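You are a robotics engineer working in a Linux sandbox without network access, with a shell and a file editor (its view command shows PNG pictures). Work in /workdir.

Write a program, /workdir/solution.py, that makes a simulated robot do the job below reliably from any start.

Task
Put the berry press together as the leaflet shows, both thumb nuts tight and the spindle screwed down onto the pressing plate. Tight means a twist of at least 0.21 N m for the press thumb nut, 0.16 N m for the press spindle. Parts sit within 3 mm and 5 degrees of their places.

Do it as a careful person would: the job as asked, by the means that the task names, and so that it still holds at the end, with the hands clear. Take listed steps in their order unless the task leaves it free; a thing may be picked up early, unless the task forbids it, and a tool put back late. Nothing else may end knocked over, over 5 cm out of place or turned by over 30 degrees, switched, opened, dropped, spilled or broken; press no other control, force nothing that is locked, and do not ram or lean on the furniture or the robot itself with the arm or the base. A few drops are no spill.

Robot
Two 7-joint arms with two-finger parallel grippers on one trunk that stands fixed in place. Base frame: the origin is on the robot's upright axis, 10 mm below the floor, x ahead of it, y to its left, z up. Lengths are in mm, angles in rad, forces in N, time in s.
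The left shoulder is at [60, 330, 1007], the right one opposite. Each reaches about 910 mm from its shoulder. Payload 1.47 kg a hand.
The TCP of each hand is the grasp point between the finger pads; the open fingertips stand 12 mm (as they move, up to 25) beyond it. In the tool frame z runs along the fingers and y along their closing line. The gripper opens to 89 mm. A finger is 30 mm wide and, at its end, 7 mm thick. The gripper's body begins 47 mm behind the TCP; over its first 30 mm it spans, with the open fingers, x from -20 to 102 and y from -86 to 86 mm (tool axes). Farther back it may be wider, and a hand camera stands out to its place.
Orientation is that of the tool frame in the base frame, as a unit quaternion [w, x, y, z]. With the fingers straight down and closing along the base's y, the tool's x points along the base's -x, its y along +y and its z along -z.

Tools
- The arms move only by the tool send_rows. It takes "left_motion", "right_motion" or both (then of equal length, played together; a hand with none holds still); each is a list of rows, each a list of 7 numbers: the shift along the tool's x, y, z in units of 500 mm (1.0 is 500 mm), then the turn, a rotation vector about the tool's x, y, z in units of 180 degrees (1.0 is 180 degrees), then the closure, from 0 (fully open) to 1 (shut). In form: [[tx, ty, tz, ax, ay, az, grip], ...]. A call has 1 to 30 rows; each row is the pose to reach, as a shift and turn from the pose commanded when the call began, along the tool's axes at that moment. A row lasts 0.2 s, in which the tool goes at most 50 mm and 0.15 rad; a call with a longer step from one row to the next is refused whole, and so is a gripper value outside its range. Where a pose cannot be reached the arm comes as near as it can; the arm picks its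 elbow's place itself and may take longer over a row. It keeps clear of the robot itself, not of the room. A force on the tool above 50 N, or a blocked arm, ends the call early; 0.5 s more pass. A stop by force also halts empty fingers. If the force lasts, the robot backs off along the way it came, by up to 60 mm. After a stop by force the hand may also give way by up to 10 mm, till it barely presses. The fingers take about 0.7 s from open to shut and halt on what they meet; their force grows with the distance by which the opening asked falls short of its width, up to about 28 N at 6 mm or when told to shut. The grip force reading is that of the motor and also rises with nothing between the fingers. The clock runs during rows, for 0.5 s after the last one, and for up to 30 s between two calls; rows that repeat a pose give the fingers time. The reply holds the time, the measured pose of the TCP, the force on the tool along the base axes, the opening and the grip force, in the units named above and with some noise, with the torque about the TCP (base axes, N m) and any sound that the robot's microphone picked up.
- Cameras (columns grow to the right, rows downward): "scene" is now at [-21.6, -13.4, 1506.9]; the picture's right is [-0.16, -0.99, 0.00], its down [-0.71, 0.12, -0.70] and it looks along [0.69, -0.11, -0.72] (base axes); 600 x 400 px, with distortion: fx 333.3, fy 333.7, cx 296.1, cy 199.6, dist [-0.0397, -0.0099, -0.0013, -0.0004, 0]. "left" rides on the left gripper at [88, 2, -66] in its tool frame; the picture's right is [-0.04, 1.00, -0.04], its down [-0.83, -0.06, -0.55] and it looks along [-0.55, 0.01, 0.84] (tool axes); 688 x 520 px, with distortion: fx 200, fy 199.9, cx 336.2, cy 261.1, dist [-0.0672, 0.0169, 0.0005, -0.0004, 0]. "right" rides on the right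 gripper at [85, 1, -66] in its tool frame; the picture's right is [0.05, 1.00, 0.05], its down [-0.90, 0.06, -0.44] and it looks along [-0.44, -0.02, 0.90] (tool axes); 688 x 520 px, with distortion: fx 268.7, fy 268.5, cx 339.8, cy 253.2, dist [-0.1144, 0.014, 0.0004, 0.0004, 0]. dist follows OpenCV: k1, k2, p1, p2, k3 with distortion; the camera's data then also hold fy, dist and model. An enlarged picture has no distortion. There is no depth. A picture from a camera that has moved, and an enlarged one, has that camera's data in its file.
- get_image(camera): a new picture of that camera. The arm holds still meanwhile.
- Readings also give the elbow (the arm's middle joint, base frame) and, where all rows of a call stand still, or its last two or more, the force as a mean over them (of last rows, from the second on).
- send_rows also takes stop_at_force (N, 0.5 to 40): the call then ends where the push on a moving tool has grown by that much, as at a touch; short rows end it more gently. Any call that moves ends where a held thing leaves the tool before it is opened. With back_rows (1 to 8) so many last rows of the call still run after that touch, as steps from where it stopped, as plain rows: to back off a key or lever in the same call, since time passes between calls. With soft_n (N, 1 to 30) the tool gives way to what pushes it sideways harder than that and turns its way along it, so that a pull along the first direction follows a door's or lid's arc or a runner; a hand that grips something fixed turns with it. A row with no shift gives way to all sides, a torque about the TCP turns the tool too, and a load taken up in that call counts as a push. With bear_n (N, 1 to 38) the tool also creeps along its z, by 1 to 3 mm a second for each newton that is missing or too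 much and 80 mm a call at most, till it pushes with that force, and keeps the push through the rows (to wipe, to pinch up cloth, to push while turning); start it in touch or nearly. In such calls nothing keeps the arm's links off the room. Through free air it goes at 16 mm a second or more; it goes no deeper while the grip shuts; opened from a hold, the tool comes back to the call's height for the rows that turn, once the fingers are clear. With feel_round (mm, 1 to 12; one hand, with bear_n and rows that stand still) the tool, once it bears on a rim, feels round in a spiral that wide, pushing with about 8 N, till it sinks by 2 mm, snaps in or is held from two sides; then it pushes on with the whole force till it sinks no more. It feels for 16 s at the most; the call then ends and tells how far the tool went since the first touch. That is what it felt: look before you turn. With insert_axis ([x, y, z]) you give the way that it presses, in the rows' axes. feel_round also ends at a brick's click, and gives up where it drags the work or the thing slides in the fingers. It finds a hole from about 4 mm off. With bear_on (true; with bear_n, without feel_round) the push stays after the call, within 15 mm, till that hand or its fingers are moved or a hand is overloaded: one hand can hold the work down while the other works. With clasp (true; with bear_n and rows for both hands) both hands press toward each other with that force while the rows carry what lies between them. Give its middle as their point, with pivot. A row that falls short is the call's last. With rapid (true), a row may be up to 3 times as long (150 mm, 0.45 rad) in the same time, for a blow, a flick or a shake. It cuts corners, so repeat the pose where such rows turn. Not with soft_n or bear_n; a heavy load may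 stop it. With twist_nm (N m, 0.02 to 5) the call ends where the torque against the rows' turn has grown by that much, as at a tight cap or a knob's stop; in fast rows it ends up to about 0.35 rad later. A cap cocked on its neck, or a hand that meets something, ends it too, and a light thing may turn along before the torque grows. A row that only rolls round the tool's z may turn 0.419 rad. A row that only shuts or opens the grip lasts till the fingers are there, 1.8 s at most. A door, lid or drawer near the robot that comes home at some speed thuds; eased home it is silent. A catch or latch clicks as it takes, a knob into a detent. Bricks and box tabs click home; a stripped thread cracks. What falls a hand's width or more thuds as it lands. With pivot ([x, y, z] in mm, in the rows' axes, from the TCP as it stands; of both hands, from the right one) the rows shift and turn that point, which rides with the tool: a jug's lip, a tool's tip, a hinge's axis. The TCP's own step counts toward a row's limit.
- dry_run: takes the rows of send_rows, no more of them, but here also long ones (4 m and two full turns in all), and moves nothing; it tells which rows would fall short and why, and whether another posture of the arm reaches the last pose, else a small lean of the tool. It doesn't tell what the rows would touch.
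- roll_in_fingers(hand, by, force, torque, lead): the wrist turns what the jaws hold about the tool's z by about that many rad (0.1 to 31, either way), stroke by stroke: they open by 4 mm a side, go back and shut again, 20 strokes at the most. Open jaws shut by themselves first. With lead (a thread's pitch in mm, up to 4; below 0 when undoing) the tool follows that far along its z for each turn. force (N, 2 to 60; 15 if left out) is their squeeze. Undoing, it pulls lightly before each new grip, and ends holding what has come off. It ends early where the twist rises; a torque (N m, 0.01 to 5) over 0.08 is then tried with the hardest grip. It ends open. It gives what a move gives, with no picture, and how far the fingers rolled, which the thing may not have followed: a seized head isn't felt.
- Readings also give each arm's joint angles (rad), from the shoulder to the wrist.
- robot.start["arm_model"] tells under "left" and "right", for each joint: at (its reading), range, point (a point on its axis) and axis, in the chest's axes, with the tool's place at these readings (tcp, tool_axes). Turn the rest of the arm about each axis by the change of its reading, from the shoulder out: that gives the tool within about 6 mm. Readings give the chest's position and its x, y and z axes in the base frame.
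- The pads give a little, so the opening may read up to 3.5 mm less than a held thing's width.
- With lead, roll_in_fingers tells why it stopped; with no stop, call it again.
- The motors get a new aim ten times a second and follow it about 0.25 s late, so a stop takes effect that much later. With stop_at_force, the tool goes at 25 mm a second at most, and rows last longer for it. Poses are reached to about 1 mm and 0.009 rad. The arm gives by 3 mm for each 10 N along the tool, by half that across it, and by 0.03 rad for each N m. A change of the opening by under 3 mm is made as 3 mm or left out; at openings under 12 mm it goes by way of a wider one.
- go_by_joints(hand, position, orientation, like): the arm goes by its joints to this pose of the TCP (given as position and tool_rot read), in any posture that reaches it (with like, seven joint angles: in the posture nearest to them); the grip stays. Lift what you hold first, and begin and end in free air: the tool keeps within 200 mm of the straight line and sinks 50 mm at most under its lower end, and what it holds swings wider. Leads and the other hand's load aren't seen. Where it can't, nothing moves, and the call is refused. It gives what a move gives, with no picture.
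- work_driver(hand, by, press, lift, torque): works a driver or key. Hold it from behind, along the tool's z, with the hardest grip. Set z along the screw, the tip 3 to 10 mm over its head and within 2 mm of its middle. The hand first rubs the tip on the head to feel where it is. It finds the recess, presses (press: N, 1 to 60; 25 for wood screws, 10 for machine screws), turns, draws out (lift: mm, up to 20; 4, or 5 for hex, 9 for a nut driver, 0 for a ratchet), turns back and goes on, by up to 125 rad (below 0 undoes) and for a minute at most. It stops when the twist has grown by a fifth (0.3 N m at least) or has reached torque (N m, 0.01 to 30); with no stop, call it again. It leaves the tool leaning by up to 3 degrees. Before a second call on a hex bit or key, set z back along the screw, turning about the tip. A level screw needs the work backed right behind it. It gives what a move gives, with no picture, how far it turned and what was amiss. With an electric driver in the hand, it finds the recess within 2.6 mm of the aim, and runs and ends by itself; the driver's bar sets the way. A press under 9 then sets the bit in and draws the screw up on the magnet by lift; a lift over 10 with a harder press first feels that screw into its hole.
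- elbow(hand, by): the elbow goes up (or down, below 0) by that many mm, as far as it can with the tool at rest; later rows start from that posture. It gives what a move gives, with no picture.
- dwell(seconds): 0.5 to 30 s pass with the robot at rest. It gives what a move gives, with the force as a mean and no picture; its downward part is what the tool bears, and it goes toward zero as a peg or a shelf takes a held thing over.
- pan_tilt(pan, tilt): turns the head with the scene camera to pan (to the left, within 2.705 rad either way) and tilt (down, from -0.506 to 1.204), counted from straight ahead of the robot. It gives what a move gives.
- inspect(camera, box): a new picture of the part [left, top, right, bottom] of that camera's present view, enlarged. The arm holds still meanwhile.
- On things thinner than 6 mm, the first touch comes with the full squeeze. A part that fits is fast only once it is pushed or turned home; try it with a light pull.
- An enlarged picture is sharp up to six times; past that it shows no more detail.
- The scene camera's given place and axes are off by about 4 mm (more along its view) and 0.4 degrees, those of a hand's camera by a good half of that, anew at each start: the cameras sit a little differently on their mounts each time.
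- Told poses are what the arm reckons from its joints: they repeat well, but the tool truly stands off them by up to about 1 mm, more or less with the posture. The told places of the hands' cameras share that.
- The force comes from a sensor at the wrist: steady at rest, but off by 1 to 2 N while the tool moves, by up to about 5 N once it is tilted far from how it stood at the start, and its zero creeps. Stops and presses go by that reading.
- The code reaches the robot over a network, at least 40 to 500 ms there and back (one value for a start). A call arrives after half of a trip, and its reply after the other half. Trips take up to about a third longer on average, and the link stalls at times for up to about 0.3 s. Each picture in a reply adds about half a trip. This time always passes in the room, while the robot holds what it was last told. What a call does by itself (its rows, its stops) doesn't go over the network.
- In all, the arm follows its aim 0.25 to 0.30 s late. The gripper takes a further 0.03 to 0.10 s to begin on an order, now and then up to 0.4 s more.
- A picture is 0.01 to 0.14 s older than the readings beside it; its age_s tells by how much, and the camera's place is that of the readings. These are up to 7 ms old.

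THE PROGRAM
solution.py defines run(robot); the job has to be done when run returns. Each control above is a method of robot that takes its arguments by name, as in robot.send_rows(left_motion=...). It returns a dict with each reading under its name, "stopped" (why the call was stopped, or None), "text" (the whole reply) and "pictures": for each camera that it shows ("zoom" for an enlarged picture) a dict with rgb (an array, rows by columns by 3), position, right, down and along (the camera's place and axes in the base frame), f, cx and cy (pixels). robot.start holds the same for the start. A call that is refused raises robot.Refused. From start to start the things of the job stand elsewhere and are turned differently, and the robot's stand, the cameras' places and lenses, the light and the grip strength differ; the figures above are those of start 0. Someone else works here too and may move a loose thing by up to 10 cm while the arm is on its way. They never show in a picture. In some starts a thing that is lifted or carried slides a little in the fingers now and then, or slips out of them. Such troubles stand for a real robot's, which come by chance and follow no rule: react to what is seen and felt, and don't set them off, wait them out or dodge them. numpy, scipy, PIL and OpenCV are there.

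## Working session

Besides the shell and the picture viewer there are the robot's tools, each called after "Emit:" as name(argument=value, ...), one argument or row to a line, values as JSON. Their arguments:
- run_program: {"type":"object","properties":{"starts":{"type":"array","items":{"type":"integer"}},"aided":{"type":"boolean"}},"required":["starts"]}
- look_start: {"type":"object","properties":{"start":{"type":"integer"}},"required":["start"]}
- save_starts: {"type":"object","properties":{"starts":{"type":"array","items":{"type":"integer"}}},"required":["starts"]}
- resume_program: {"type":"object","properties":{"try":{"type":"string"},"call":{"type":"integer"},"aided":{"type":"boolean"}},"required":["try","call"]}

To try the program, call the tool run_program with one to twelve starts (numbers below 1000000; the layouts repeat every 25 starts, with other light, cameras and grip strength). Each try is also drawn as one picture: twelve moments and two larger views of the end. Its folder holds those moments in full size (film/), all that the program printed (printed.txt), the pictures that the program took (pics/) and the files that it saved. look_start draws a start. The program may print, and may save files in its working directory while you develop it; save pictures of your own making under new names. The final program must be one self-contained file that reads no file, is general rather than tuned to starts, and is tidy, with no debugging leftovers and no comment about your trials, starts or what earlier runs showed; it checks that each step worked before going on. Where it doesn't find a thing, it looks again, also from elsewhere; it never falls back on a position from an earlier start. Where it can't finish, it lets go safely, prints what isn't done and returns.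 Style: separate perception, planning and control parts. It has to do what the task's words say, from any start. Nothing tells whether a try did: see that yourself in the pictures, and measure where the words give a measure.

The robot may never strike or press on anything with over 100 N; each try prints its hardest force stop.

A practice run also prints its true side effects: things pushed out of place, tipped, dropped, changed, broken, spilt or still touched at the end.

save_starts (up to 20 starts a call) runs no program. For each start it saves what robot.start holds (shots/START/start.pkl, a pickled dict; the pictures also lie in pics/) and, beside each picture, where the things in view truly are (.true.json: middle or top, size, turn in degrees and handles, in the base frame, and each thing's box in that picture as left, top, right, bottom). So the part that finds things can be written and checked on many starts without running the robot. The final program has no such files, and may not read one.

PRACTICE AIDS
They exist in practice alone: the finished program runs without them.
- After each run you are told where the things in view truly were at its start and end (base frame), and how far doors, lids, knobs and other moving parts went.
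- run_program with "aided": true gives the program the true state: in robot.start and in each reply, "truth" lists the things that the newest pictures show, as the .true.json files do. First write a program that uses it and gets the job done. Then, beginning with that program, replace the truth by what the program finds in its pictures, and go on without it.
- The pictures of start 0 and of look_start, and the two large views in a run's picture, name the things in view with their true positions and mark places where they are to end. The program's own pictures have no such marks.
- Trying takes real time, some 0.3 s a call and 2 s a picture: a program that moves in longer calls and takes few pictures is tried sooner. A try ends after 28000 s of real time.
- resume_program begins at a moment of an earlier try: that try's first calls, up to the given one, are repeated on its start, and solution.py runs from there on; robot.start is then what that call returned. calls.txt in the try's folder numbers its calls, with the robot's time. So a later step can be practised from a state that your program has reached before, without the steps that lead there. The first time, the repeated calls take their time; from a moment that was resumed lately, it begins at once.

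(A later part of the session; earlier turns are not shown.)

```bash
cd /workdir; cat src/d_planning.py
```

```text
# ======================================================================================
# Planning: which hand takes a thing how, where it looks from, and which way it goes
# ======================================================================================

LONGEST_STRETCH = 633.0
STRIDE, TURN_STRIDE = 30.0, 0.135


def posture(hand, tools):
    """For tool poses: the arm's stretch from shoulder to wrist, and the wrist's twist, bend and roll."""
    x, z = axis(tools, 0), axis(tools, 2)
    flange = origin(tools) - HAND_LENGTH * z - SHOULDER[hand]
    forearm = unit(flange)
    for _ in range(6):
        out = unit(forearm - dot(forearm, z)[..., None] * z)
        wrist = flange - WRIST_OFFSET * out
        stretch = norm(wrist)
        corner = np.arccos(np.clip((stretch**2 + FOREARM**2 - UPPER_ARM**2) / (2 * stretch * FOREARM), -1, 1))
        slope = (np.arcsin(wrist[..., 2] / stretch) - corner - FOREARM_BEND)[..., None]
        ahead = towards(heading(wrist))
        forearm = ahead * np.cos(slope) + Z * np.sin(slope)
    under = ahead * np.sin(slope) - Z * np.cos(slope)
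    twist = np.arctan2(dot(z, np.cross(forearm, under)), dot(z, under))
    return stretch, twist, angle_between(forearm, z), np.arctan2(dot(x, np.cross(z, out)), dot(x, out))


def strain(hand, tools):
    """How near these tool poses bring the arm to one of its limits: 0 is easy, over 1 is too much."""
    stretch, twist, bend, roll = posture(hand, tools)
    margins = [(LONGEST_STRETCH - stretch) / 30, (stretch - 250) / 60, (110 - abs(twist) / DEG) / 40,
               (bend / DEG - 20) / 15, (158 - abs(roll) / DEG) / 60]
    return np.maximum(1 - np.min(margins, 0), 0)


def eased(hand, tool):
    """The tool pose, leant toward the shoulder if that is needed to reach it."""
    leans = [frame(origin(tool), *apply(turn(angle * DEG * unit(np.cross(origin(tool) - SHOULDER[hand], Z))), tool.T[[2, 0], :3]))
             for angle in range(0, 40, 2)]
    return leans[np.argmax(posture(hand, np.array(leans))[0] < LONGEST_STRETCH)]


def aloft(tool):
    """The tool pose, raised to where the hand and its load are over all things."""
    return shift(max(1130 - tool[2, 3], 0) * Z) @ tool


def tool_pose(position, yaw, lean=(0, 0, 0)):
    """Fingers down and the tool's x at this heading, then leant by a level rotation vector."""
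    return shift(position) @ turn(lean) @ frame((0, 0, 0), -Z, towards(yaw))


def steps(hand, start, goal, stride=STRIDE):
    """Tool poses from start to goal, one for each row; the wrist rolls the way round that it can."""
    def parts(tool):
        lean, ahead = swing(-Z, axis(tool, 2)), heading(origin(tool) - SHOULDER[hand])
        return np.r_[origin(tool), ahead + wrap(heading(axis(turn(-lean) @ tool, 0)) - ahead), lean]

    begin, change = parts(start), parts(goal) - parts(start)
    count = int(max(norm(change[:3]) / stride, 1.05 * (abs(change[3]) + norm(change[4:])) / TURN_STRIDE)) + 1
    return [tool_pose(part[:3], part[3], part[4:]) for part in begin + np.outer(np.arange(1, count + 1) / count, change)]


def clearance(pose, boxes, cloud, enough):
    """How far the cloud's points stay from boxes that are given in the frame of a pose."""
    points = apply(inverse(pose), cloud)
    for k in (1, 0, 2):
        points = points[(points[:, k] > boxes[:, k, 0].min() - enough) & (points[:, k] < boxes[:, k, 1].max() + enough)]
    outside = [np.maximum(boxes[:, k, :1] - points[:, k], points[:, k] - boxes[:, k, 1:]) for k in range(3)]
    return np.sqrt(sum(np.maximum(part, 0) ** 2 for part in outside).min(initial=enough**2))


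def lowest(pose, boxes):
    return (boxes * pose[2, :3, None]).min(2).sum(1).min() + pose[2, 3]


def cloud_of(things):
    return np.vstack([np.empty((0, 3))] + [thing.skin for thing in things])


def route(hand, start, goal, gap, scene, load=None):
    """Tool poses from start to goal, over the things and no higher than need be; None if there's no way."""
    cloud, bodies = cloud_of(scene.without(load)), [(np.eye(4), hand_boxes(gap))]
    if load:
        bodies.append((inverse(start) @ load.pose, load.size * load.shape.bounds[None]))

    def room(tool):
        return np.array([min(clearance(tool @ grip, boxes, cloud, 22), lowest(tool @ grip, boxes) - scene.table - RAIL_TOP)
                         for grip, boxes in bodies])

    def passable(tools, least):
        _, _, _, roll = posture(hand, np.array(tools))
        return (strain(hand, np.array(tools)).max() < limit and abs(np.diff(roll)).max(initial=0) < 1
                and all((room(tool) >= least - 2).all() for tool in tools))

    limit, at_start, at_goal = max(1.2, strain(hand, start) + 0.1), room(start), room(goal)
    if passable(steps(hand, start, goal, STRIDE / 2), 22 if norm(origin(goal - start)) > 40 else np.minimum(at_start, at_goal)):
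        return steps(hand, start, goal)
    for height in np.arange(max(start[2, 3], goal[2, 3]), scene.table + 480, 20):
        above = [eased(hand, shift(0, 0, height - tool[2, 3]) @ tool) for tool in (start, goal)]
        up, across, down = steps(hand, start, above[0]), steps(hand, *above), steps(hand, above[1], goal)
        if passable(across, 22) and passable(up, at_start - 0.3 * abs(at_start)) and passable(down, at_goal - 0.3 * abs(at_goal)):
            return up + across + down
    return None


class Grasp:
    """A way to hold a thing, in the thing's own frame.

    The fingers close along one axis and point down, tilted about it. The spot on the thing comes to lie
    so far (bite) behind the fingertips, and so far (aside) from their middle toward their lower edge.
    """

    def __init__(self, width, spare, spot, closing, tilt, bite, aside=0.0, cost=0.0):
        self.width, self.opening, self.tilt = width, width + spare, tilt
        self.cost = cost + abs(tilt) / 30
        along = apply(turn(tilt * DEG * closing), unit(closing * closing[2] - Z))
        across = np.cross(closing, along)
        self.pose = frame(spot + along * (bite - fingertips(width)) + aside * np.sign(across[2]) * across, along, across)
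        self.boxes = np.unique(np.vstack([hand_boxes(width), hand_boxes(self.opening)]), axis=0)

    def turned(self, twin):
        grasp = copy.copy(self)
        grasp.pose = twin @ self.pose
        return grasp

    def squared(self, grip):
        """A thing's pose in the tool frame, once the closing fingers have centred it and turned it square to them."""
        seen = grip @ self.pose
        return frame(origin(seen) * (1, 0, 1), axis(seen, 2) * (1, 0, 1), axis(seen, 0) * (1, 0, 1)) @ inverse(self.pose)


def grasps_of(thing):
    """The ways to hold a thing; the steeply tilted ones only where it has to be set upright."""
    size, lying = thing.size, lean_of(thing) > 36 * DEG

    def tilts(gentle, steep=()):
        return sorted({sign * tilt for tilt in gentle + (steep if lying else ()) for sign in (1, -1)})

    if thing.kind == "stave":
        top = (size * STAVE_LENGTH - 13) * Z
        by_faces = [Grasp(10 * size, 12, top, Y, tilt, bite, cost=(13 - bite) / 20)
                    for tilt in tilts((0, 7, 14, 21, 30), (45, 65)) for bite in ((13, 2, -9) if lying else (13,))]
        by_edges = [Grasp(40 * size, 14, top - 20 * Z + 3.3 * np.sign(tilt) * Y, X, tilt, 0, -15) for tilt in tilts((), (45, 58, 70))]
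        return by_faces + by_edges + [Grasp(40 * size, 14, top, X, tilt, 10, cost=2) for tilt in tilts((0, 12, 24))]
    if thing.kind == "hoop":
        wall, draft = size * np.array([63, 0, HOOP_HEIGHT]), unit(X + 0.058 * Z)
        return [Grasp(19.5, 14, wall, side * draft, tilt, 12 - abs(tilt) / 6) for side in (1, -1) for tilt in tilts((0, 8, 16))]
    if thing.kind == "plate":
        return [Grasp(35.7 * size, 16, (size * PLATE_HEIGHT - 12) * Z, Y, tilt, 14) for tilt in tilts((0, 8, 16, 24), (45, 65))]
    if thing.kind == "beam":
        return [Grasp(32 * size, 18, 2.5 * Z, X, tilt, 0, 15 * (tilt != 0)) for tilt in tilts((0, 10, 20))]
    if thing.kind == "nut":
        return [Grasp(29.5 * size, 16, (3 + abs(tilt) / 9) * Z, Y, tilt, 0, 7 * (tilt != 0), cost=0.2 * (tilt != 0))
                for tilt in tilts((0, 1, 8, 16, 24, 32), (40, 50))] + [
            Grasp(29.5 * size, 16, (size * NUT_HEIGHT - 1.5) * Z, Y, tilt, 0, 15 * (160 < abs(tilt) < 180))
            for tilt in tilts((), (120, 135, 150, 168, 180))]
    knob = size * (KNOB_FOOT + 8) * Z
    return [Grasp(47.4 * size, 18, knob, Y, tilt, 11) for tilt in tilts((0, 8, 16, 24, 32), (42, 52, 62, 72, 82, 95, 110))]


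class Holds:
    """For a thing where it is, or in a seat: what it costs each hand to hold and raise it by each grasp, and as which twin."""

    def __init__(self, thing, grasps, others, scene, seat=None):
        self.grasps, self.seat = grasps, seat
        self.costs, self.twins = np.full((len(HANDS), len(grasps)), np.inf), {}
        thing, rise = (thing.at(seat.pose), seat.depth + 12) if seat else (thing, 30)
        loose = [other for other in others if other in scene.loose()]
        if seat and any(overlap(thing.at(shift(height * Z) @ thing.pose), loose) > 0 for height in (0, rise)):
            return
        turns, cloud = twins(thing), cloud_of(others)
        floor, cloud = min(thing.skin[:, 2].min(), scene.table + 2 * BOARD_TOP), cloud[norm(cloud - thing.middle) < 350]
        for (h, hand), (g, grasp) in itertools.product(enumerate(HANDS), enumerate(grasps)):
            tools = thing.pose @ turns @ grasp.pose
            effort = np.maximum(strain(hand, tools), strain(hand, shift(rise * Z) @ tools))
            efforts = effort**2 + abs(posture(hand, tools)[3]) / 20 + 2 * (1 + axis(tools, 2)[:, 2])
            efforts += grasp.cost + scene.setbacks[thing.kind, hand, grasp.tilt] / 2
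            for k in np.argsort(np.where(effort < 1, efforts, np.inf)):
                if effort[k] >= 1 or efforts[k] >= self.costs[h, g]:
                    break
                room = clearance(tools[k], grasp.boxes, cloud, 12) if lowest(tools[k], grasp.boxes) > floor + 0.5 else 0
                cost = efforts[k] + 5 / (1 + room) - 5 / 13
                if room > 0.4 and cost < self.costs[h, g]:
                    self.costs[h, g], self.twins[h, g] = cost, turns[k]

    def cost_to(self, target):
        return (self.costs + target.costs).min()

    def move_to(self, target):
        """The cheapest way to carry the thing to the target's seat without changing the grip."""
        best = np.unravel_index((self.costs + target.costs).argmin(), self.costs.shape)
        taken_as, put_as = self.twins[best], target.twins[best]
        return Move(HANDS[best[0]], self.grasps[best[1]].turned(taken_as), target.seat, put_as @ inverse(taken_as))


Move = collections.namedtuple("Move", "hand grasp seat twin")


def rests(thing, scene):
    """Seats where the thing can be left for a moment, to be taken another way."""
    rack, quarter = scene.one("rack"), np.pi / 2
    if thing.kind == "stave":
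        seats = [Seat(rack, shift(x, y, BOARD_TOP) @ turn(quarter * Z), RAIL_TOP - BOARD_TOP) for x in GROOVES for y in (-45, 0, 45)]
    elif thing.kind == "nut":
        on_rails = [(NUT_HEIGHT, 2 * quarter), (13.7, quarter), (13.7, -quarter)] * int(lean_of(thing) > 100 * DEG)
        seats = [Seat(rack, shift(x, 115, BOARD_TOP), 0) for x in GROOVES[:3]]
        seats += [Seat(rack, shift(x, 0, RAIL_TOP + z) @ turn(tilt * X), 0) for x in GROOVES[:2] for z, tilt in on_rails]
    elif thing.kind == "spindle":
        seats = [Seat(rack, shift(*SOCKET, BOARD_TOP), SOCKET_TOP - BOARD_TOP)]
        seats += [Seat(rack, shift(x, 195, 5.4) @ turn(-76 * DEG * Y), 0) for x in (100, 150)]
    else:
        seats = [Seat(rack, shift(np.mean(GROOVES), 0, RAIL_TOP), 0)]
    return [seat for seat in seats if overlap(thing.at(seat.pose), scene.without(thing, rack)) < -4]


def plan_move(thing, seat, scene):
    """The next move that brings the thing to its seat, or to a rest from which it can get there; None if there's none."""
    others, grasps = scene.without(thing), grasps_of(thing)
    source, target = Holds(thing, grasps, others, scene), Holds(thing, grasps, others, scene, seat)
    to_go = {target: 0}
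    if source.cost_to(target) > 6:
        stops = [Holds(thing, grasps, others, scene, rest) for rest in rests(thing, scene)]
        for stop in stops * 3:
            to_go[stop] = 1 + min(stop.cost_to(later) + cost for later, cost in to_go.items())
    best = min(to_go, key=lambda stop: source.cost_to(stop) + to_go[stop])
    return source.move_to(best) if np.isfinite(source.cost_to(best) + to_go[best]) else None


def pair_up(things, seats, scene):
    """Shares like things out among their seats; gives the pairs, those with a seat that is hard to get at first."""
    grasps, placed = grasps_of(things[0].at(seats[0].pose)), {seat: things[0].at(seat.pose) for seat in seats}
    sources = [Holds(thing, grasps, scene.without(thing), scene) for thing in things]
    targets = [Holds(things[0], grasps, scene.without(*things) + [placed[other] for other in seats if other is not seat], scene, seat)
               for seat in seats]
    costs = np.array([[min(source.cost_to(target), 12) for target in targets] for source in sources])
    pairs = sorted(zip(*linear_sum_assignment(costs)), key=lambda pair: (costs[pair] >= 12, -targets[pair[1]].costs.min()))
    return [(things[row], seats[column]) for row, column in pairs]


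def screwing_pose(thing):
    """The hand, the tool pose and the grasp for turning a nut or the spindle about its upright axis."""
    grasp = next(grasp for grasp in grasps_of(thing) if grasp.tilt == 0)
    position = origin(thing.pose @ grasp.pose) + 3 * Z
    tools = {hand: tool_pose(position, heading(position - SHOULDER[hand])) for hand in HANDS}
    hand = min(HANDS, key=lambda hand: posture(hand, tools[hand])[0])
    return hand, tools[hand], grasp


def stand_off(hand, tool, grasp, scene, thing):
    """The pose, back along the fingers, from which the open hand goes in to a grasp or to which it withdraws."""
    cloud, poses = cloud_of(scene.without(thing)), [eased(hand, tool @ shift(-back * Z)) for back in (42, 60, 80, 110)]
    rooms = [min(clearance(shift(rise * Z) @ pose, grasp.boxes, cloud, 7) for rise in (0, 25, 60)) for pose in poses]
    return poses[np.argmax(rooms)]


def viewpoint(hand, mount, start, point, direction, distance, scene):
    """A tool pose from which the hand's camera sees the point from about this direction, and its cost."""
    sight = unit(Z - 0.27 * X)
    ahead, tools = heading(point - SHOULDER[hand]), []
    for yaw, forward, sideways in itertools.product(range(-135, 136, 27), range(-10, 45, 9), range(-30, 31, 10)):
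        tool = tool_pose((0, 0, 0), ahead + yaw * DEG, DEG * (sideways * towards(ahead) - forward * towards(ahead + np.pi / 2)))
        tools.append(shift(point - apply(tool, origin(mount) + distance * sight)) @ tool)
    tools = np.array(tools)
    effort = strain(hand, tools)
    costs = (angle_between(-tools[:, :3, :3] @ sight, direction) / (8 * DEG)) ** 2 + effort**2
    costs += angle_between(axis(tools, 0), axis(start, 0)) + angle_between(axis(tools, 2), -Z)
    cloud, boxes = cloud_of(scene.things), hand_boxes(WIDEST)
    for k in np.argsort(costs):
        if effort[k] < 1 and clearance(tools[k], boxes, cloud, 40) > 35 and lowest(tools[k], boxes) > scene.table + 140:
            return tools[k], costs[k]
    return None, np.inf


def search_spots(near, scene):
    """Spots to look at for a thing: where it is likely to be, then all of the table within reach, nearest first."""
    grid = [np.array([x, y, scene.table + 20]) for x in (450, 620, 790) for y in range(-700, 701, 200)]
    grid = [spot for spot in grid if scene.depth_on_table(spot) > -30 and norm(spot - near) > 70]
    return [np.array([*near[:2], scene.table + 20])] + sorted(grid, key=lambda spot: norm(spot - near))


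def waiting_pose(hand, scene):
    """Where a hand waits: out of the other's way, with its camera turned toward where the press is built."""
    side, middle = np.sign(SHOULDER[hand][1]), np.mean([pan.middle[1] for pan in scene.all("pan")] or [0])
    position = np.array([400, side * max(500, side * middle + 370), 1077])
    away = heading(position - (580, middle, 0))
    return tool_pose(position, away, 28 * DEG * towards(away + np.pi / 2))


def pan_goal(scene):
    """A free place for the pan in the direction of its spout, on the table and within good reach of both hands."""
    pan = scene.one("pan")
    centre, tree = origin(pan.pose), cKDTree(cloud_of(scene.without(pan, *scene.fitted))[:, :2])
    places = centre + level_grid(np.zeros(3), 45, 8).reshape(-1, 3)
    places = places[(angle_between(centre - places, axis(pan.pose, 0) + X) < 35 * DEG) & (scene.depth_on_table(places) > 85 * pan.size)]
    places = np.vstack([centre, places])
    room = np.min([tree.query((places + share * (centre - places))[:, :2])[0] for share in (0, 0.2, 0.4, 0.6)], 0)
    spans = np.sort([norm((places - SHOULDER[hand])[:, :2]) for hand in HANDS], 0)
    costs = (np.maximum(spans[0] - 570, 0) / 20) ** 2 + (np.maximum(spans[1] - 600, 0) / 45) ** 2 + norm(places - centre) / 200
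    costs += (np.maximum(140 * pan.size - room, 0) / 2) ** 2 + (np.maximum(130 - scene.depth_on_table(places), 0) / 25) ** 2
    return places[np.argmin(costs)]


def plan_tow(pan, goal):
    """The hand and the tool poses that tow the pan by its spout; like a trailer, it swings in behind the hand."""
    def track(end):
        tail, marks = spout + wheelbase * axis(pan.pose, 0), []
        for spot in np.linspace(spout, end, int(norm(end - spout) / 2.4) + 2):
            marks.append((spot, unit(tail - spot)))
            tail = spot + wheelbase * marks[-1][1]
        return marks

    def tools(tilt):
        return [tool_pose(spot, heading(ahead), tilt * DEG * np.cross(ahead, Z)) @ shift(-10 * Z) for spot, ahead in track(end)]

    spout, wheelbase = pan.world(SPOUT), 187 * pan.size
    end = spout + goal - origin(pan.pose)
    for _ in range(8):
        end = end + 0.7 * (goal + pan.size * SPOUT[0] * track(end)[-1][1] - end) * (1, 1, 0)
    ways = itertools.product(HANDS, map(tools, (10, 15, 20, 25, 30)))
    return min(ways, key=lambda way: strain(way[0], np.array(way[1])).max())
```

```bash
cd /workdir; cat src/f_job.py
```

```text
# ======================================================================================
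# The job
# ======================================================================================


class Lookout:
    """Moves the cameras about, and keeps the scene up to date with what they show."""

    def __init__(self, body, scene):
        self.body, self.scene = body, scene

    def wait(self, *hands):
        for hand in hands:
            arm, goal = self.body.arms[hand], waiting_pose(hand, self.scene)
            if norm(origin(arm.pose - goal)) > 15 or angle_between(axis(arm.pose, 0), axis(goal, 0)) > 5 * DEG:
                arm.travel(goal, self.scene)
            if arm.opening < WIDEST - 3:
                arm.jaws(WIDEST)

    def turn_of(self, hand):
        """Gives this arm the table to itself."""
        self.wait(*(other for other in HANDS if other != hand))
        return self.body.arms[hand]

    def look_round(self, point, radius, hand=None, rolls=(0, 0, 0)):
        """Views of a point: by the head camera, and from three sides by a hand's."""
        hand = hand or min(HANDS, key=lambda hand: norm(point - SHOULDER[hand]))
        arm, ahead, views = self.turn_of(hand), heading(point - SHOULDER[hand]), []
        for bearing, slant, roll in zip((-115, 180, 115), (0.5, 0.1, 0.5), rolls):
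            like, direction = tool_pose(point, ahead + roll * DEG), Z + slant * towards(ahead + bearing * DEG)
            tool, _ = viewpoint(hand, self.body.cameras[hand].mount, like, point, direction, 250 + radius / 2, self.scene)
            if tool is not None:
                with contextlib.suppress(Mishap):
                    arm.travel(tool, self.scene)
                    views.append(self.body.look(hand, point, radius))
        return views or [self.body.look("scene", point, radius)]

    def watch(self, hand, point, radius):
        """Views of a point from where the cameras now are; the working hand's own camera counts most."""
        views = [self.body.look(name, point, radius) for name in (hand, "scene", *(other for other in HANDS if other != hand))]
        views[0].sway, views[2].sway = 0.3, 1.5
        return views

    def find_pan(self):
        """Finds the pan, and from it the table's height and the size of the press."""
        scene, gaze = self.scene, heading(axis(self.body.cameras["scene"].mount, 2))
        for distance, aside in itertools.product((800, 550, 1050), (0, 0.35, -0.35)):
            spot = distance * towards(gaze + aside) + (scene.table + 50) * Z
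            glance = self.body.look("scene", spot, 230)
            for guess in glimpse_pan(glance, scene, spot):
                scene.things.append(guess)
                views = self.look_round(guess.middle, 135)
                scene.forget(guess)
                pan = size_up_pan(views, guess)
                if pan.match > SURE["pan"]:
                    line_up(glance, pan, [])
                    fit(views + [glance], {pan: Play(4, (0.1, 0.1, 2), 0.01)}, [], (6, 4, 2.5, 1.5, 1.2), calibrate=True)
                    scene.table, scene.size = pan.pose[2, 3], pan.size
                    scene.things.append(pan)
                    return
        raise Mishap("the pan was not found")

    def calibrate(self):
        """Finds how far the cameras are off their told places, from views of the pan by all of them."""
        pan = self.scene.one("pan")
        views = [view for hand in reversed(HANDS) for view in self.look_round(pan.middle, 125, hand, (70, 0, -70))]
        self.wait(*HANDS)
        views.append(self.body.look("scene", pan.middle, 125))
        line_up(views[-1], pan, self.scene.without(pan))
        fit(views, {pan: Play(5, (0.1, 0.1, 3), 0.01)}, self.scene.without(pan), (6, 4, 2.5, 1.5, 1.2, 1, 1), calibrate=True)
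        for thing in self.scene.without(pan):
            thing.pose, thing.size = shift(0, 0, pan.pose[2, 3] - self.scene.table) @ thing.pose, pan.size
        self.scene.table, self.scene.size = pan.pose[2, 3], pan.size

    def glimpse(self, kind, spots):
        """The likeliest thing of this kind in the head camera's views of these spots."""
        found = [thing for spot, view in spots for thing in search([view], self.scene, kind, spot, 250)]
        return max(found, key=lambda thing: thing.match, default=None)

    def find_surroundings(self):
        """Finds the rack, the table's edge and the leaflet; gives a spot for the hoop, the plate and the beam."""
        scene, centre = self.scene, origin(self.scene.one("pan").pose)
        self.wait(*HANDS)
        spots = [(spot, self.body.look("scene", spot, 230)) for spot in (centre + (-150, y, 20) for y in (320, -320))]
        rack = self.glimpse("rack", spots)
        behind = (rack.middle if rack else spots[0][0]) + (300, 0, 130)
        leaflet = self.glimpse("leaflet", [(behind, self.body.look("scene", behind, 280))])
        if leaflet and leaflet.match > SURE["leaflet"]:
            scene.things.append(leaflet)
        hints = [self.glimpse(kind, spots) for kind in ("hoop", "plate", "beam")]
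        self.find(("rack",), rack.middle if rack else spots[0][0])
        if scene.lacks("rack"):
            raise Mishap("the staves' rack was not found")
        self.wait(*HANDS)
        scene.table_edge, _ = find_table_edge([self.body.look("scene", scene.one("rack").world((-70, -260, 0)), 150)], scene)
        return np.mean([hint.middle for hint in hints if hint and hint.match > 0.7 * SURE[hint.kind]] or [spots[1][0]], 0)

    def find(self, kinds, near, fallen=False, looks=None):
        """Looks round a place, and then ever farther off, until all things of these kinds are found."""
        for spot in search_spots(near, self.scene)[:looks]:
            if not any(map(self.scene.lacks, kinds)):
                break
            views = self.look_round(spot, 175)
            if fallen:
                self.wait(*HANDS)
                self.take_stock(views + [self.body.look("scene", spot, 175)], spot)
            else:
                self.pick_out(views, kinds, spot)

    def pick_out(self, views, kinds, spot, fallen=False):
        for kind in filter(self.scene.lacks, kinds):
            found = search(views, self.scene, kind, spot, 160, self.scene.lacks(kind), fallen)
            self.scene.things += [thing for thing in found if thing.match > SURE[kind]]

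    def take_stock(self, views, spot):
        """Sees which things round a spot have left their places, and looks there for all that are missing."""
        scene, rack = self.scene, self.scene.one("rack")
        self.review(views, [rack] + scene.loose())
        self.pick_out(views, ["rack"], spot)
        scene.things += [rack] * scene.lacks("rack")
        for fallen, kind in itertools.product((False, True), ("hoop", "plate", "beam", "spindle", "stave", "nut")):
            if scene.lacks(kind):
                for view in views:
                    view.discount(scene.things)
                self.pick_out(views, [kind], spot, fallen)
        for thing in scene.loose():
            scene.note_if_seated(thing)

    def review(self, views, things):
        """Forgets those of the things that the views should show in their places, but don't."""
        for thing in things:
            again = thing.at(thing.pose)
            fit(views, {again: Play(2, 2)}, self.scene.without(thing))
            if again.seen > 100 and not is_there(again):
                self.scene.forget(thing)

    def find_pan_again(self):
        """Finds the pan near where it is thought to be. Gives the views."""
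        scene, pan = self.scene, self.scene.one("pan")
        for hand in sorted(HANDS, key=lambda hand: norm(pan.middle - SHOULDER[hand])):
            views = self.look_round(pan.middle, 160, hand)
            turned = [pan.at(pan.pose @ turn(angle * DEG * Z)) for angle in range(-39, 40, 3)]
            found = [pan.at(pan.pose)] + first(6, sweep(views, turned, 110))
            for guess in found:
                riders = [thing.at(guess.pose @ pose) for thing, pose in scene.fitted.items()]
                fit(views, {guess: resting_play(guess, 4)}, riders + scene.without(pan, *scene.fitted))
            best = by_match(found)[0]
            if best.match > SURE["pan"]:
                pan.pose = best.pose
                scene.follow_pan()
                return views
        raise Mishap("the pan was lost from view")

    def measure(self, hand, thing, play, base=None, poses=()):
        """Brings the thing's pose up to date, together with that of the base that it is on or over."""
        views = self.watch(hand, thing.middle - 10 * Z, thing.shape.radius + (25 if base else 10))
        plays = {thing: play, **({base: Play((2, 2, 0.1), (0.02, 0.02, 0.7))} if base else {})}
        refit(views, thing, plays, self.scene.without(*plays), poses)
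        if base and not is_there(base):
            nudged = [shift(offset) @ base.pose @ turn(angle * DEG * Z)
                      for offset in level_grid(np.zeros(3), 8, 2).reshape(-1, 3) for angle in np.arange(-6, 7, 1.5)]
            refit(views, base, plays, self.scene.without(*plays), np.array(nudged))
        if base not in self.scene.fitted and thing not in self.scene.fitted:
            self.scene.follow_pan()
        for measured in plays:
            if not is_there(measured):
                raise Mishap(f"the {measured.kind} isn't where it should be")

    def measure_held(self, arm, base):
        """Measures how a thing sits between the fingers, where it may have slid or turned."""
        tool, slides = arm.pose, np.arange(-12, 13, 2)
        turns = np.array([turn(angle * DEG * Y) for angle in range(-20, 21, 2)])
        poses = np.vstack([tool @ shift(x, 0, z) @ turns @ arm.grip for x in slides for z in slides])
        self.measure(arm.hand, arm.load, Play((2, 0.15, 2), (0.3, 2, 0.3), axes=tool), base, poses)
        arm.hold(arm.load)


MOST_ACTIONS = 45
PUSH = {"stave": 6, "hoop": 6, "plate": 5, "beam": 7, "nut": 3, "spindle": 4}  # N
THREADS = {"nut": (1.25, 0.28), "spindle": (3.7, 0.23)}  # pitch, and the twist to reach in N m
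TIGHT_HEIGHT = {"nut": POST_SHOULDER + BEAM_HEIGHT, "spindle": PAN_FLOOR + PLATE_HEIGHT}


class Job:
    """The steps of the leaflet, each checked before the next."""

    def __init__(self, robot):
        self.body, self.scene = Body(robot), Scene()
        self.lookout = Lookout(self.body, self.scene)
        self.lost_at, self.tight = {}, []

    def survey(self):
        """Finds the pan, brings it within reach, and finds the parts."""
        lookout, scene = self.lookout, self.scene
        for hand, arm in self.body.arms.items():
            arm.unwind(waiting_pose(hand, scene))
        lookout.find_pan()
        lookout.find(("hoop", "plate", "beam"), lookout.find_surroundings(), looks=5)
        self.bring_pan_near()
        lookout.calibrate()
        rack = scene.one("rack")
        scene.forget(rack)
        lookout.find(("rack", "stave"), rack.world((80, 10, 0)), looks=4)
        scene.things += [rack] * scene.lacks("rack")
        lookout.find(("spindle", "nut"), rack.world((100, 180, 0)), looks=4)

    def bring_pan_near(self):
        """Tows the pan by its spout to where the hands can work on it from above."""
        pan, goal = self.scene.one("pan"), pan_goal(self.scene)
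        for _ in range(4):
            if dot(origin(pan.pose) - goal, axis(pan.pose, 0)) < 20:
                return
            hand, poses = plan_tow(pan, goal)
            arm = self.lookout.turn_of(hand)
            arm.opening = 50
            arm.travel(poses[0] @ shift(-50 * Z), self.scene)
            if arm.reach(poses[0], 8) < 5:
                arm.jaws(0)
                if abs(arm.gap - 23.5 * pan.size) < 4:
                    lifted = [shift(7 * Z) @ pose for pose in poses[:1] * 3 + poses]
                    arm.send(lifted + [shift(5 * Z + 2 * axis(poses[-1], 0)) @ poses[-1]])
                    moved = arm.pose @ inverse(poses[0]) @ pan.pose
                    pan.pose = frame((*origin(moved)[:2], self.scene.table), Z, axis(moved, 0))
                    self.scene.follow_pan()
                arm.jaws(50)
            arm.move(arm.aim @ shift(-60 * Z))
            self.lookout.find_pan_again()

    def to_do(self, kind):
        """What is still to be done with the things of this kind, in words; None if nothing is."""
        fitted = [thing for thing in self.scene.fitted if thing.kind == kind]
        missing = len(self.scene.loose(kind)) + self.scene.lacks(kind)
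        if missing:
            return f"{missing} x {kind} not in place"
        return f"{kind} not tight" if kind in THREADS and any(thing not in self.tight for thing in fitted) else None

    def assemble(self):
        """Works at the leaflet's first unfinished step until none is left, and a last look at the press agrees."""
        for _ in range(MOST_ACTIONS):
            if not any(map(self.to_do, PARTS)):
                self.check_press()
            kind = next(filter(self.to_do, PARTS), None)
            if not kind:
                return
            self.act(kind)
        raise Mishap("too much has gone wrong")

    def act(self, kind):
        """Tightens what is slack, or else carries one thing of this kind."""
        slack = [thing for thing in self.scene.fitted if thing.kind == kind and kind in THREADS and thing not in self.tight]
        thing, move = (slack[0], None) if slack else self.next_move(kind)
        hand = move.hand if move else screwing_pose(thing)[0]
        try:
            if move:
                self.carry(thing, move)
            else:
                self.screw_down(thing)
        except Mishap as mishap:
            print(f"{mishap}; looking again")
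            if move and not isinstance(mishap, Dropped):
                self.scene.setbacks[kind, hand, move.grasp.tilt] += 1
            self.recover(self.body.arms[hand], thing)

    def next_move(self, kind):
        """The thing of this kind to carry next, and how. Where there's none, or no way to take it, it looks again."""
        scene = self.scene
        for looks in (0, 1, 4, None):
            self.lookout.find((kind,), self.lost_at.get(kind, scene.one("rack").middle), True, looks)
            loose = scene.loose(kind)
            for thing, seat in pair_up(loose, scene.free_seats(kind), scene) if loose else ():
                move = plan_move(thing, seat, scene)
                if move:
                    return thing, move
                self.lost_at[kind] = thing.middle
            scene.forget(*loose)
        raise Mishap(f"no hand can bring the {kind} to its place" if loose else f"the {kind} was not found")

    def carry(self, thing, move):
        """Takes the thing to the move's seat; if that can't be done, it goes back to where it was."""
        arm, rack = self.lookout.turn_of(move.hand), self.scene.one("rack")
        self.take(arm, thing, move.grasp)
        relative = inverse(rack.pose) @ thing.pose
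        home = Seat(rack, shift(origin(relative) * (1 / rack.size - 1)) @ relative, RAIL_TOP - BOARD_TOP)
        try:
            if not arm.lift(30):
                self.let_go(arm, thing, move.grasp)
                raise Mishap(f"the {thing.kind} is stuck")
            self.put(arm, move)
        except Mishap:
            if arm.load:
                self.put(arm, move._replace(seat=home, twin=np.eye(4)), by_sight=False)
            raise
        self.check_seated(arm.hand, thing, move.seat.base)

    def take(self, arm, thing, grasp):
        """Looks at the thing once more, and grips it."""
        arm.opening = grasp.opening
        arm.travel(stand_off(arm.hand, thing.pose @ grasp.pose, grasp, self.scene, thing), self.scene)
        self.lookout.measure(arm.hand, thing, resting_play(thing, 2))
        if arm.reach(thing.pose @ grasp.pose, 5) > 3.5:
            raise Mishap(f"the fingers met something on their way to the {thing.kind}")
        arm.jaws(0)
        if not -3.5 < arm.gap - grasp.width < 2.5:
            self.scene.ghosts += [thing] * (arm.gap < 3)
            raise Mishap(f"the fingers didn't close on the {thing.kind}")
        thing.pose = arm.pose @ grasp.squared(inverse(arm.pose) @ thing.pose)
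        arm.hold(thing)

    def put(self, arm, move, by_sight=True):
        """Carries what the arm holds over the seat, lines it up by sight, lowers it by feel and lets go."""
        thing, seat = arm.load, move.seat
        deep_enough = np.clip(seat.depth / 2, 2, 5) if seat.depth else 5

        def tool(over_rim, aside=(0, 0, 0)):
            return shift((seat.depth + over_rim) * Z + aside) @ seat.pose @ move.twin @ inverse(arm.grip)

        def offset():
            return thing.middle - thing.at(seat.pose).middle

        arm.travel(eased(arm.hand, tool(28)), self.scene)
        for aside in np.vstack([np.zeros((2, 3)), 1.5 * towards(np.array([2, 0, 1, 3]) * np.pi / 2)]):
            if by_sight:
                arm.send(steps(arm.hand, arm.aim, tool(11), 5), stop_at_force=PUSH[thing.kind])
                self.lookout.measure_held(arm, seat.base)
            arm.settle(tool(4, aside))
            for _ in range(3):
                touched = arm.feel(-(max(offset()[2], -2) + 5) * Z, PUSH[thing.kind], 3)
                if touched and not 2 < offset()[2] < seat.depth - 3:
                    break
            if by_sight and thing.kind in THREADS and deep_enough <= offset()[2] < seat.depth + 3:
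                arm.feel_round(2.5)
            if not by_sight or (touched and offset()[2] < deep_enough) or not arm.lift(seat.depth + 11 - offset()[2]):
                self.let_go(arm, thing, move.grasp)
                return
        raise Mishap(f"the {thing.kind} wouldn't go in")

    def let_go(self, arm, thing, grasp):
        arm.release(grasp.opening)
        arm.move(stand_off(arm.hand, arm.aim, grasp, self.scene, thing), 10)

    def check_seated(self, hand, thing, base):
        """Looks at a thing that has been put down, and notes it as fitted if it sits in one of its seats."""
        heights = np.array([shift(rise * Z) @ thing.pose for rise in range(-20, 21, 2)])
        self.lookout.measure(hand, thing, Play((1.5, 1.5, 0.7), 1.5), base, heights)
        self.scene.note_if_seated(thing)

    def screw_down(self, thing):
        """Turns a nut or the spindle until it is tight, and sees that it has gone all the way down."""
        hand, tool, grasp = screwing_pose(thing)
        arm = self.lookout.turn_of(hand)
        arm.opening = grasp.opening
        arm.travel(eased(hand, shift(30 * Z) @ tool), self.scene)
        if arm.reach(tool, 4) > 3.5:
            raise Mishap(f"the fingers met something on their way to the {thing.kind}")
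        stopped = next(filter(None, (arm.roll(25, *THREADS[thing.kind]) for _ in range(6))), "it turns on and on")
        thing.pose = shift(0, 0, arm.pose[2, 3] - tool[2, 3]) @ thing.pose
        self.let_go(arm, thing, grasp)
        poses = np.array([thing.pose @ shift(rise * Z) @ turn(roll * DEG * Z) for rise in range(-10, 21, 2) for roll in range(0, 60, 6)])
        self.lookout.measure(hand, thing, Play((1, 1, 2), (1, 1, 5)), self.scene.one("beam"), poses)
        self.scene.note_fitted(thing)
        if "torque asked for" not in stopped:
            raise Mishap(f"the {thing.kind} isn't tight: {stopped}")
        if self.scene.one("pan").local(origin(thing.pose))[2] > TIGHT_HEIGHT[thing.kind] + 3:
            raise Mishap(f"the {thing.kind} has stuck on its way down")
        self.tight.append(thing)

    def get_clear(self, arm):
        """Sets down what the hand may still hold, opens it, and draws it back."""
        if arm.load:
            with contextlib.suppress(Dropped):
                arm.feel((self.scene.table - arm.load.skin[:, 2].min()) * Z, 4, 5)
        arm.release(max(arm.opening, min(arm.gap + 12, WIDEST)))
        arm.send(steps(arm.hand, arm.aim, eased(arm.hand, arm.aim @ shift(-40 * Z)), 10))

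    def recover(self, arm, thing):
        """After a mishap with a thing: gets the hand clear, and sees anew how the press and the thing stand."""
        self.get_clear(arm)
        self.lost_at[thing.kind] = thing.middle
        if thing not in self.scene.fitted:
            self.scene.forget(thing)
        self.check_press()
        self.lookout.find((thing.kind,), thing.middle, True, 1)
        with contextlib.suppress(Mishap):
            self.bring_pan_near()

    def check_press(self):
        """Looks whether the parts last put in are still there; they keep the earlier ones in their places."""
        views = self.lookout.find_pan_again()
        for kind in reversed(PARTS):
            self.lookout.review(views, [thing for thing in self.scene.fitted if thing.kind == kind])
            if kind not in THREADS and not self.to_do(kind):
                break

    def give_up(self):
        for hand, arm in self.body.arms.items():
            with contextlib.suppress(Mishap):
                self.get_clear(arm)
                self.lookout.wait(hand)


def run(robot):
    job = Job(robot)
    try:
        job.survey()
        job.assemble()
        job.lookout.wait(*HANDS)
    except Mishap as mishap:
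        print(f"Stopping: {mishap}")
        job.give_up()
    left = list(filter(None, map(job.to_do, PARTS)))
    print(f"Not done: {', '.join(left)}" if left else "The press is together, with the nuts and the spindle tight.")
```

```bash
cd /workdir; cat src/e_control.py; cat build.sh; cat dev/tools.py; cat dev/x_drop.py; cat dev/lg.sh
```

```text
# ======================================================================================
# Control: the robot's calls, and what the hands feel
# ======================================================================================


class Mishap(Exception):
    """A step hasn't gone as planned."""


class Refusal(Mishap):
    """The robot has refused a call."""


class Dropped(Mishap):
    """The thing that a hand held has left it."""


class Arm:
    """One arm. Rows count from the pose last commanded, so that pose is kept as its aim."""

    def __init__(self, body, hand):
        self.body, self.hand = body, hand
        self.aim, self.opening = self.pose, self.gap
        self.load = self.grip = None

    def reading(self, name):
        return np.array(self.body.readings[f"{self.hand}_{name}"], float)

    @property
    def pose(self):
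        return shift(self.reading("position")) @ turn(Rotation.from_quat(np.roll(self.reading("tool_rot"), -1)).as_rotvec())

    @property
    def gap(self):
        return float(self.reading("finger_gap"))

    def send(self, poses, **options):
        """Goes through these tool poses, one to a row. Gives why it was stopped, or None."""
        for begin in range(0, len(poses), 20):
            part = poses[begin : begin + 20]
            moves = inverse(self.aim) @ np.array(part)
            closure = np.clip(1 - self.opening / WIDEST, 0, 1)
            rows = [np.r_[origin(move) / 500, rotation_vector(move) / np.pi, closure].tolist() for move in moves]
            reply = self.body.call("send_rows", **{f"{self.hand}_motion": rows}, **options)
            stopped, miss = reply["stopped"], norm(origin(self.pose - part[-1]))
            self.aim = self.pose if stopped or miss > (2.5 if "short" in reply["text"] else 12) else part[-1]
            self.follow_load(stopped)
            if stopped or miss > 12:
                return stopped or "the arm fell short"
        return None

    def follow_load(self, stopped):
        if self.load:
            self.load.pose = self.pose @ self.grip
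            if self.gap < 3 or "left the tool" in (stopped or ""):
                kind, self.load = self.load.kind, None
                raise Dropped(f"the {kind} slipped out of the {self.hand} hand")

    def follow(self, poses, **options):
        """Goes through poses in free air."""
        stopped = self.send(poses, **options)
        if stopped:
            raise Mishap(f"the {self.hand} arm was stopped: {stopped}")

    def move(self, goal, stride=STRIDE, **options):
        self.follow(steps(self.hand, self.aim, goal, stride), **options)

    def go(self, goal, scene):
        """Goes to a pose by a way that keeps clear of the things. Gives why it was stopped, or None."""
        poses = route(self.hand, self.aim, goal, max(self.gap, self.opening), scene, self.load)
        return self.send(poses) if poses else "it has no clear way"

    def travel(self, goal, scene):
        """Like go; if that fails or winds the arm up, it starts afresh from the waiting pose."""
        if self.go(goal, scene) or self.wound_up():
            self.send(steps(self.hand, self.aim, eased(self.hand, aloft(self.aim)), 15))
            self.go(waiting_pose(self.hand, scene), scene)
            self.unwind(aloft(waiting_pose(self.hand, scene)))
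            self.unwind(eased(self.hand, aloft(goal)))
            stopped = self.go(goal, scene)
            if stopped:
                raise Mishap(f"the {self.hand} arm was stopped: {stopped}")

    def corrected(self, goal):
        """The pose to command, near the present one, so that the measured pose becomes the goal."""
        return goal @ inverse(self.pose) @ self.aim

    def settle(self, goal):
        """Brings the measured pose onto a goal nearby, as closely as the joints' steps allow."""
        for close_enough in (0.5, 0.8, 1.2):
            miss = inverse(self.pose) @ goal
            if max(norm(origin(miss)), 150 * norm(rotation_vector(miss))) < close_enough:
                break
            poses = steps(self.hand, self.aim, self.corrected(goal), 5)
            self.follow(poses + poses[-1:], stop_at_force=8)

    def feel(self, offset, force, stride=4.0):
        """Moves by an offset, slowly, until it touches something. Tells whether it did."""
        return self.send(steps(self.hand, self.aim, shift(offset) @ self.aim, stride), stop_at_force=force) is not None

    def feel_round(self, width):
        """Bears on a rim with what it holds, and feels round until that sinks in."""
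        self.send([self.aim] * 3, bear_n=4, feel_round=width, insert_axis=(-self.aim[2, :3]).tolist())
        self.aim = self.pose

    def lift(self, height):
        """Raises what it holds by so much. Tells whether that came freely."""
        return not self.feel(height * Z, 10, 5)

    def reach(self, goal, force):
        """Goes in to a grasp along the fingers, slowly and ready to stop. Gives how far short of it the hand ended."""
        self.settle(goal @ shift(0, 0, max(apply(inverse(goal), origin(self.pose))[2], -110)))
        self.send(steps(self.hand, self.aim, self.corrected(goal), 5), stop_at_force=force)
        return norm(origin(goal - self.pose))

    def jaws(self, opening):
        self.opening = opening
        self.send([self.aim] * 2)

    def hold(self, thing):
        """Notes that the thing, as it now stands, rides with the hand."""
        self.load, self.grip = thing, inverse(self.pose) @ thing.pose

    def release(self, opening):
        self.load = None
        self.jaws(opening)

    def roll(self, angle, lead, torque):
        """Screws what is between the fingers, and ends open. Gives why it stopped early, or None."""
        self.load = None
        reply = self.body.call("roll_in_fingers", hand=self.hand, by=angle, lead=lead, torque=torque)
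        self.aim, self.opening = self.pose, self.gap
        return reply["stopped"]

    def shoulder_turn(self, tool):
        """The first joint's angle with which the upper arm faces this tool pose."""
        return float(-np.sign(SHOULDER[self.hand][1]) * heading(origin(tool) - SHOULDER[self.hand]))

    def wound_up(self):
        """Whether the shoulder or the wrist has flipped over, so that a joint would soon come to its end."""
        joints = self.reading("joint angles")
        return joints[5] < 0.1 or (abs(joints[0] - self.shoulder_turn(self.pose)) > 1.7 and abs(joints[1]) > 0.5)

    def unwind(self, goal):
        """Goes from free air to free air by the joints, into the arm's plainest posture, if the arm can."""
        orientation = np.roll(Rotation.from_matrix(goal[:3, :3]).as_quat(), 1).tolist()
        with contextlib.suppress(Refusal):
            reply = self.body.call("go_by_joints", hand=self.hand, position=origin(goal).tolist(), orientation=orientation,
                                   like=[self.shoulder_turn(goal), 0, 0, 1.7, 0, 1.4, 0])
            self.aim = self.pose
            self.follow_load(reply["stopped"])

    def solids(self):
        """The hand and the arm's links, as far as they can hide things from a camera."""
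        elbow, wrist = self.reading("elbow"), apply(self.pose, -(HAND_LENGTH + 10) * Z)
        links = [drum(58, -50, norm(end - elbow) + 30, frame(elbow, end - elbow, Y), 8) for end in (SHOULDER[self.hand], wrist)]
        return links + [box(*sides, self.pose) for sides in hand_boxes(self.gap)]


class Body:
    """The robot, with its newest readings, its arms and its cameras."""

    def __init__(self, robot):
        self.robot, self.readings = robot, dict(robot.start)
        self.arms = {hand: Arm(self, hand) for hand in HANDS}
        self.cameras = {name: Camera(name, picture, self.carrier(name)) for name, picture in robot.start["pictures"].items()}

    def call(self, control, **arguments):
        try:
            reply = getattr(self.robot, control)(**arguments)
        except self.robot.Refused as refusal:
            raise Refusal(f"{control} was refused: {refusal}") from refusal
        self.readings.update(reply)
        return reply

    def carrier(self, camera):
        return self.arms[camera].pose if camera in self.arms else np.eye(4)

    def look(self, name, point, radius):
        """An enlarged picture, by this camera, of what lies round a point."""
        camera = self.cameras[name]
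        reply = self.call("inspect", camera=name, box=camera.box_round(point, radius, self.carrier(name)))
        return View(camera, reply["pictures"]["zoom"], point, [solid for arm in self.arms.values() for solid in arm.solids()])
#!/bin/sh
# build.sh [dev]  : dev adds the recorder
cd /workdir; cat src/*.py > core.py
if [ "$1" = dev ]; then cat core.py dev/recorder.py $2 > solution.py; else cp core.py solution.py; fi
python3 -c "import ast;ast.parse(open('solution.py').read())"; wc -l solution.py
import sys,pickle,glob,time,json; sys.path.insert(0,'/workdir')
import core
from core import *
from mont import mont
np.set_printoptions(precision=1,suppress=True,linewidth=200)
NAMES = dict(pan='press pan', stave='basket stave', hoop='basket hoop', plate='pressing plate', beam='press beam', nut='press thumb nut', spindle='press spindle', rack='stave board')
def rgb(v):
    o=np.float32([[0.58, 0.58, 0.58], [1.2, -1.2, 0], [0.55, 0.55, -1.1]])
    return v.rgb if hasattr(v,'rgb') else np.clip((v.image@np.linalg.inv(o).T)**2/255,0,255).astype(np.uint8)
def draw(v,things,others=(),k=1.5):
    im=cv2.resize(rgb(v)[...,::-1],None,fx=k,fy=k,interpolation=cv2.INTER_CUBIC)
    for t in things:
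        p,_=t.outline(origin(v.pose)); p=p[v.shows(p,[o for o in list(things)+list(others) if o is not t])]
        for u in v.project(p): cv2.circle(im,tuple(int(round(x)) for x in ((u+.5)*k-.5)*16),20,(0,255,0),-1,cv2.LINE_AA,4)
    return im
def crop(v,things,others=(),k=3,r=None):
    t=things[0]; im=draw(v,things,others,k); u=(v.project(t.middle)+.5)*k; h=int(k*(r or 1.3*t.shape.radius)*v.focal/apply(inverse(v.pose),t.middle)[2])
    return cv2.getRectSubPix(im,(2*h,2*h),tuple(map(float,u)))
def desc(t,truth=()):
    s = f"{t.kind} {t.middle} yaw {np.degrees(heading(axis(t.pose,0))):.1f} tilt {np.degrees(angle_between(axis(t.pose,2),Z)):.1f} s {t.size:.3f} m {t.match:.2f}/{t.seen}"
    c = [x for x in truth if x['name'] == NAMES.get(t.kind)]
    if c:
        x = min(c, key=lambda x: norm(x['centre'] - t.middle)); s += f" | err {t.middle - x['centre']} true yaw {x['yaw']} tilt {x['tilt']}"
    return s
class Run:
    def __init__(s,name):
        s.dir=glob.glob(f'/workdir/runs/{name}')[0]; s.cams={}
        s.ns=sorted(int(f[-8:-4]) for f in glob.glob(s.dir+'/v????.pkl'))
    def rec(s,n): return pickle.load(open(f'{s.dir}/v{n:04d}.pkl' if n!='end' else s.dir+'/end.pkl','rb'))
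    def view(s,n):
        d=s.rec(n); d['pic']['rgb']=cv2.imdecode(d['pic']['rgb'],1); c=d['name']
        if c not in s.cams: s.cams[c]=Camera(c,d['pic'],np.eye(4))
        s.cams[c].error=d['error'].copy()
        class B: readings=d['readings']
        v=View(s.cams[c],d['pic'],d['point'],[x for h in HANDS for x in Arm(B,h).solids()]); v.rgb=d['pic']['rgb']; v.n=n; v.truth=d['truth']; v.point=d['point']; v.tools={h:Arm(B,h).pose for h in HANDS}; v.where=d['where']
        return v
    def scene(s,n):
        d=s.rec(n); sc=Scene(); sc.things=[Thing(*t) for t in d['things']]; sc.table,sc.size,sc.table_edge=d['table'],d['size'],d['edge']; return sc
import os
if os.path.exists('/workdir/v/a.png'): os.remove('/workdir/v/a.png')
def sheet(ims,cols=3,w=600,out='/workdir/v/a.png'):
    ims=[cv2.resize(i,(w,int(w*i.shape[0]/i.shape[1])),interpolation=cv2.INTER_AREA) for i in ims]; h=max(i.shape[0] for i in ims)
    ims=[cv2.copyMakeBorder(i,0,h-i.shape[0],0,0,0) for i in ims]; ims+=[ims[0]*0]*(-len(ims)%cols)
    cv2.imwrite(out,np.vstack([np.hstack(ims[i:i+cols]) for i in range(0,len(ims),cols)]))
def true_of(v,kind,near=None):
    c=[x for x in v.truth if x['name']==NAMES[kind]]; return min(c,key=lambda x:norm(x['centre']-(v.point if near is None else near)))
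import random
class D: plan = None; picks = collections.Counter(); failed = set(); on = False
def _mkplan(body):
    g = random.Random(int(abs(body.robot.start['right_position'][0] * 10 + body.robot.start['left_position'][1] * 70)) + SEED)
    D.g = g; D.plan = DROPS(g)
_travel0 = Arm.travel
def _travel(self, goal, scene):
    if self.load and D.on:
        D.on = False; kind = self.load.kind; D.picks[kind] += 1
        if (kind, D.picks[kind]) in D.plan:
            poses = route(self.hand, self.aim, goal, self.gap, scene, self.load)
            if poses:
                k = D.g.randint(1, 3) if D.g.random() < .5 else D.g.randint(1, len(poses) - 1)
                self.send(poses[:k]); at = self.load.middle; self.release(self.gap + 5); self.send(poses[k:k + 1] * 3); self.jaws(0)
                P('DROP', kind, k, len(poses), at)
                raise Dropped(f"test drop {kind} {k}/{len(poses)}")
    _travel0(self, goal, scene)
Arm.travel = _travel
_act0 = Job.act
def _act(self, kind):
    if D.plan is None: _mkplan(self.body)
    D.on = True
    try: _act0(self, kind)
    except Mishap as m:
        print('SKIP', m); D.failed.add(kind); self.give_up()
        if kind == 'beam': D.failed.add('spindle')
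Job.act = _act
_todo0 = Job.to_do
Job.to_do = lambda self, kind: None if kind in D.failed else _todo0(self, kind)
Job.screw_down = lambda self, thing: self.tight.append(thing)
SEED = 0
DROPS = lambda g: {('stave', g.randint(1, 3)), ('stave', g.randint(6, 9)), ('nut', g.randint(1, 2)), (g.choice(('hoop', 'plate', 'beam', 'spindle')), 1)}
#!/bin/bash
# lg.sh run from to : log lines between call numbers, shortened
awk -v a=$2 -v b=$3 '/^\[/{split(substr($1,2),x," "); n=x[1]+0} n>=a&&n<=b' /workdir/runs/$1/log.txt | grep -v " look \|off aim" | sed -e 's/stopped in row \([0-9]*\) ([a-z]* hand): the force on the tool changed.*/TOUCH \1/' -e 's/send_rows/s/' -e "s/'stop_at_force': //" -e 's/j567 \[[^]]*\]//' -e 's/  */ /g' | cut -c1-${4:-200}
```

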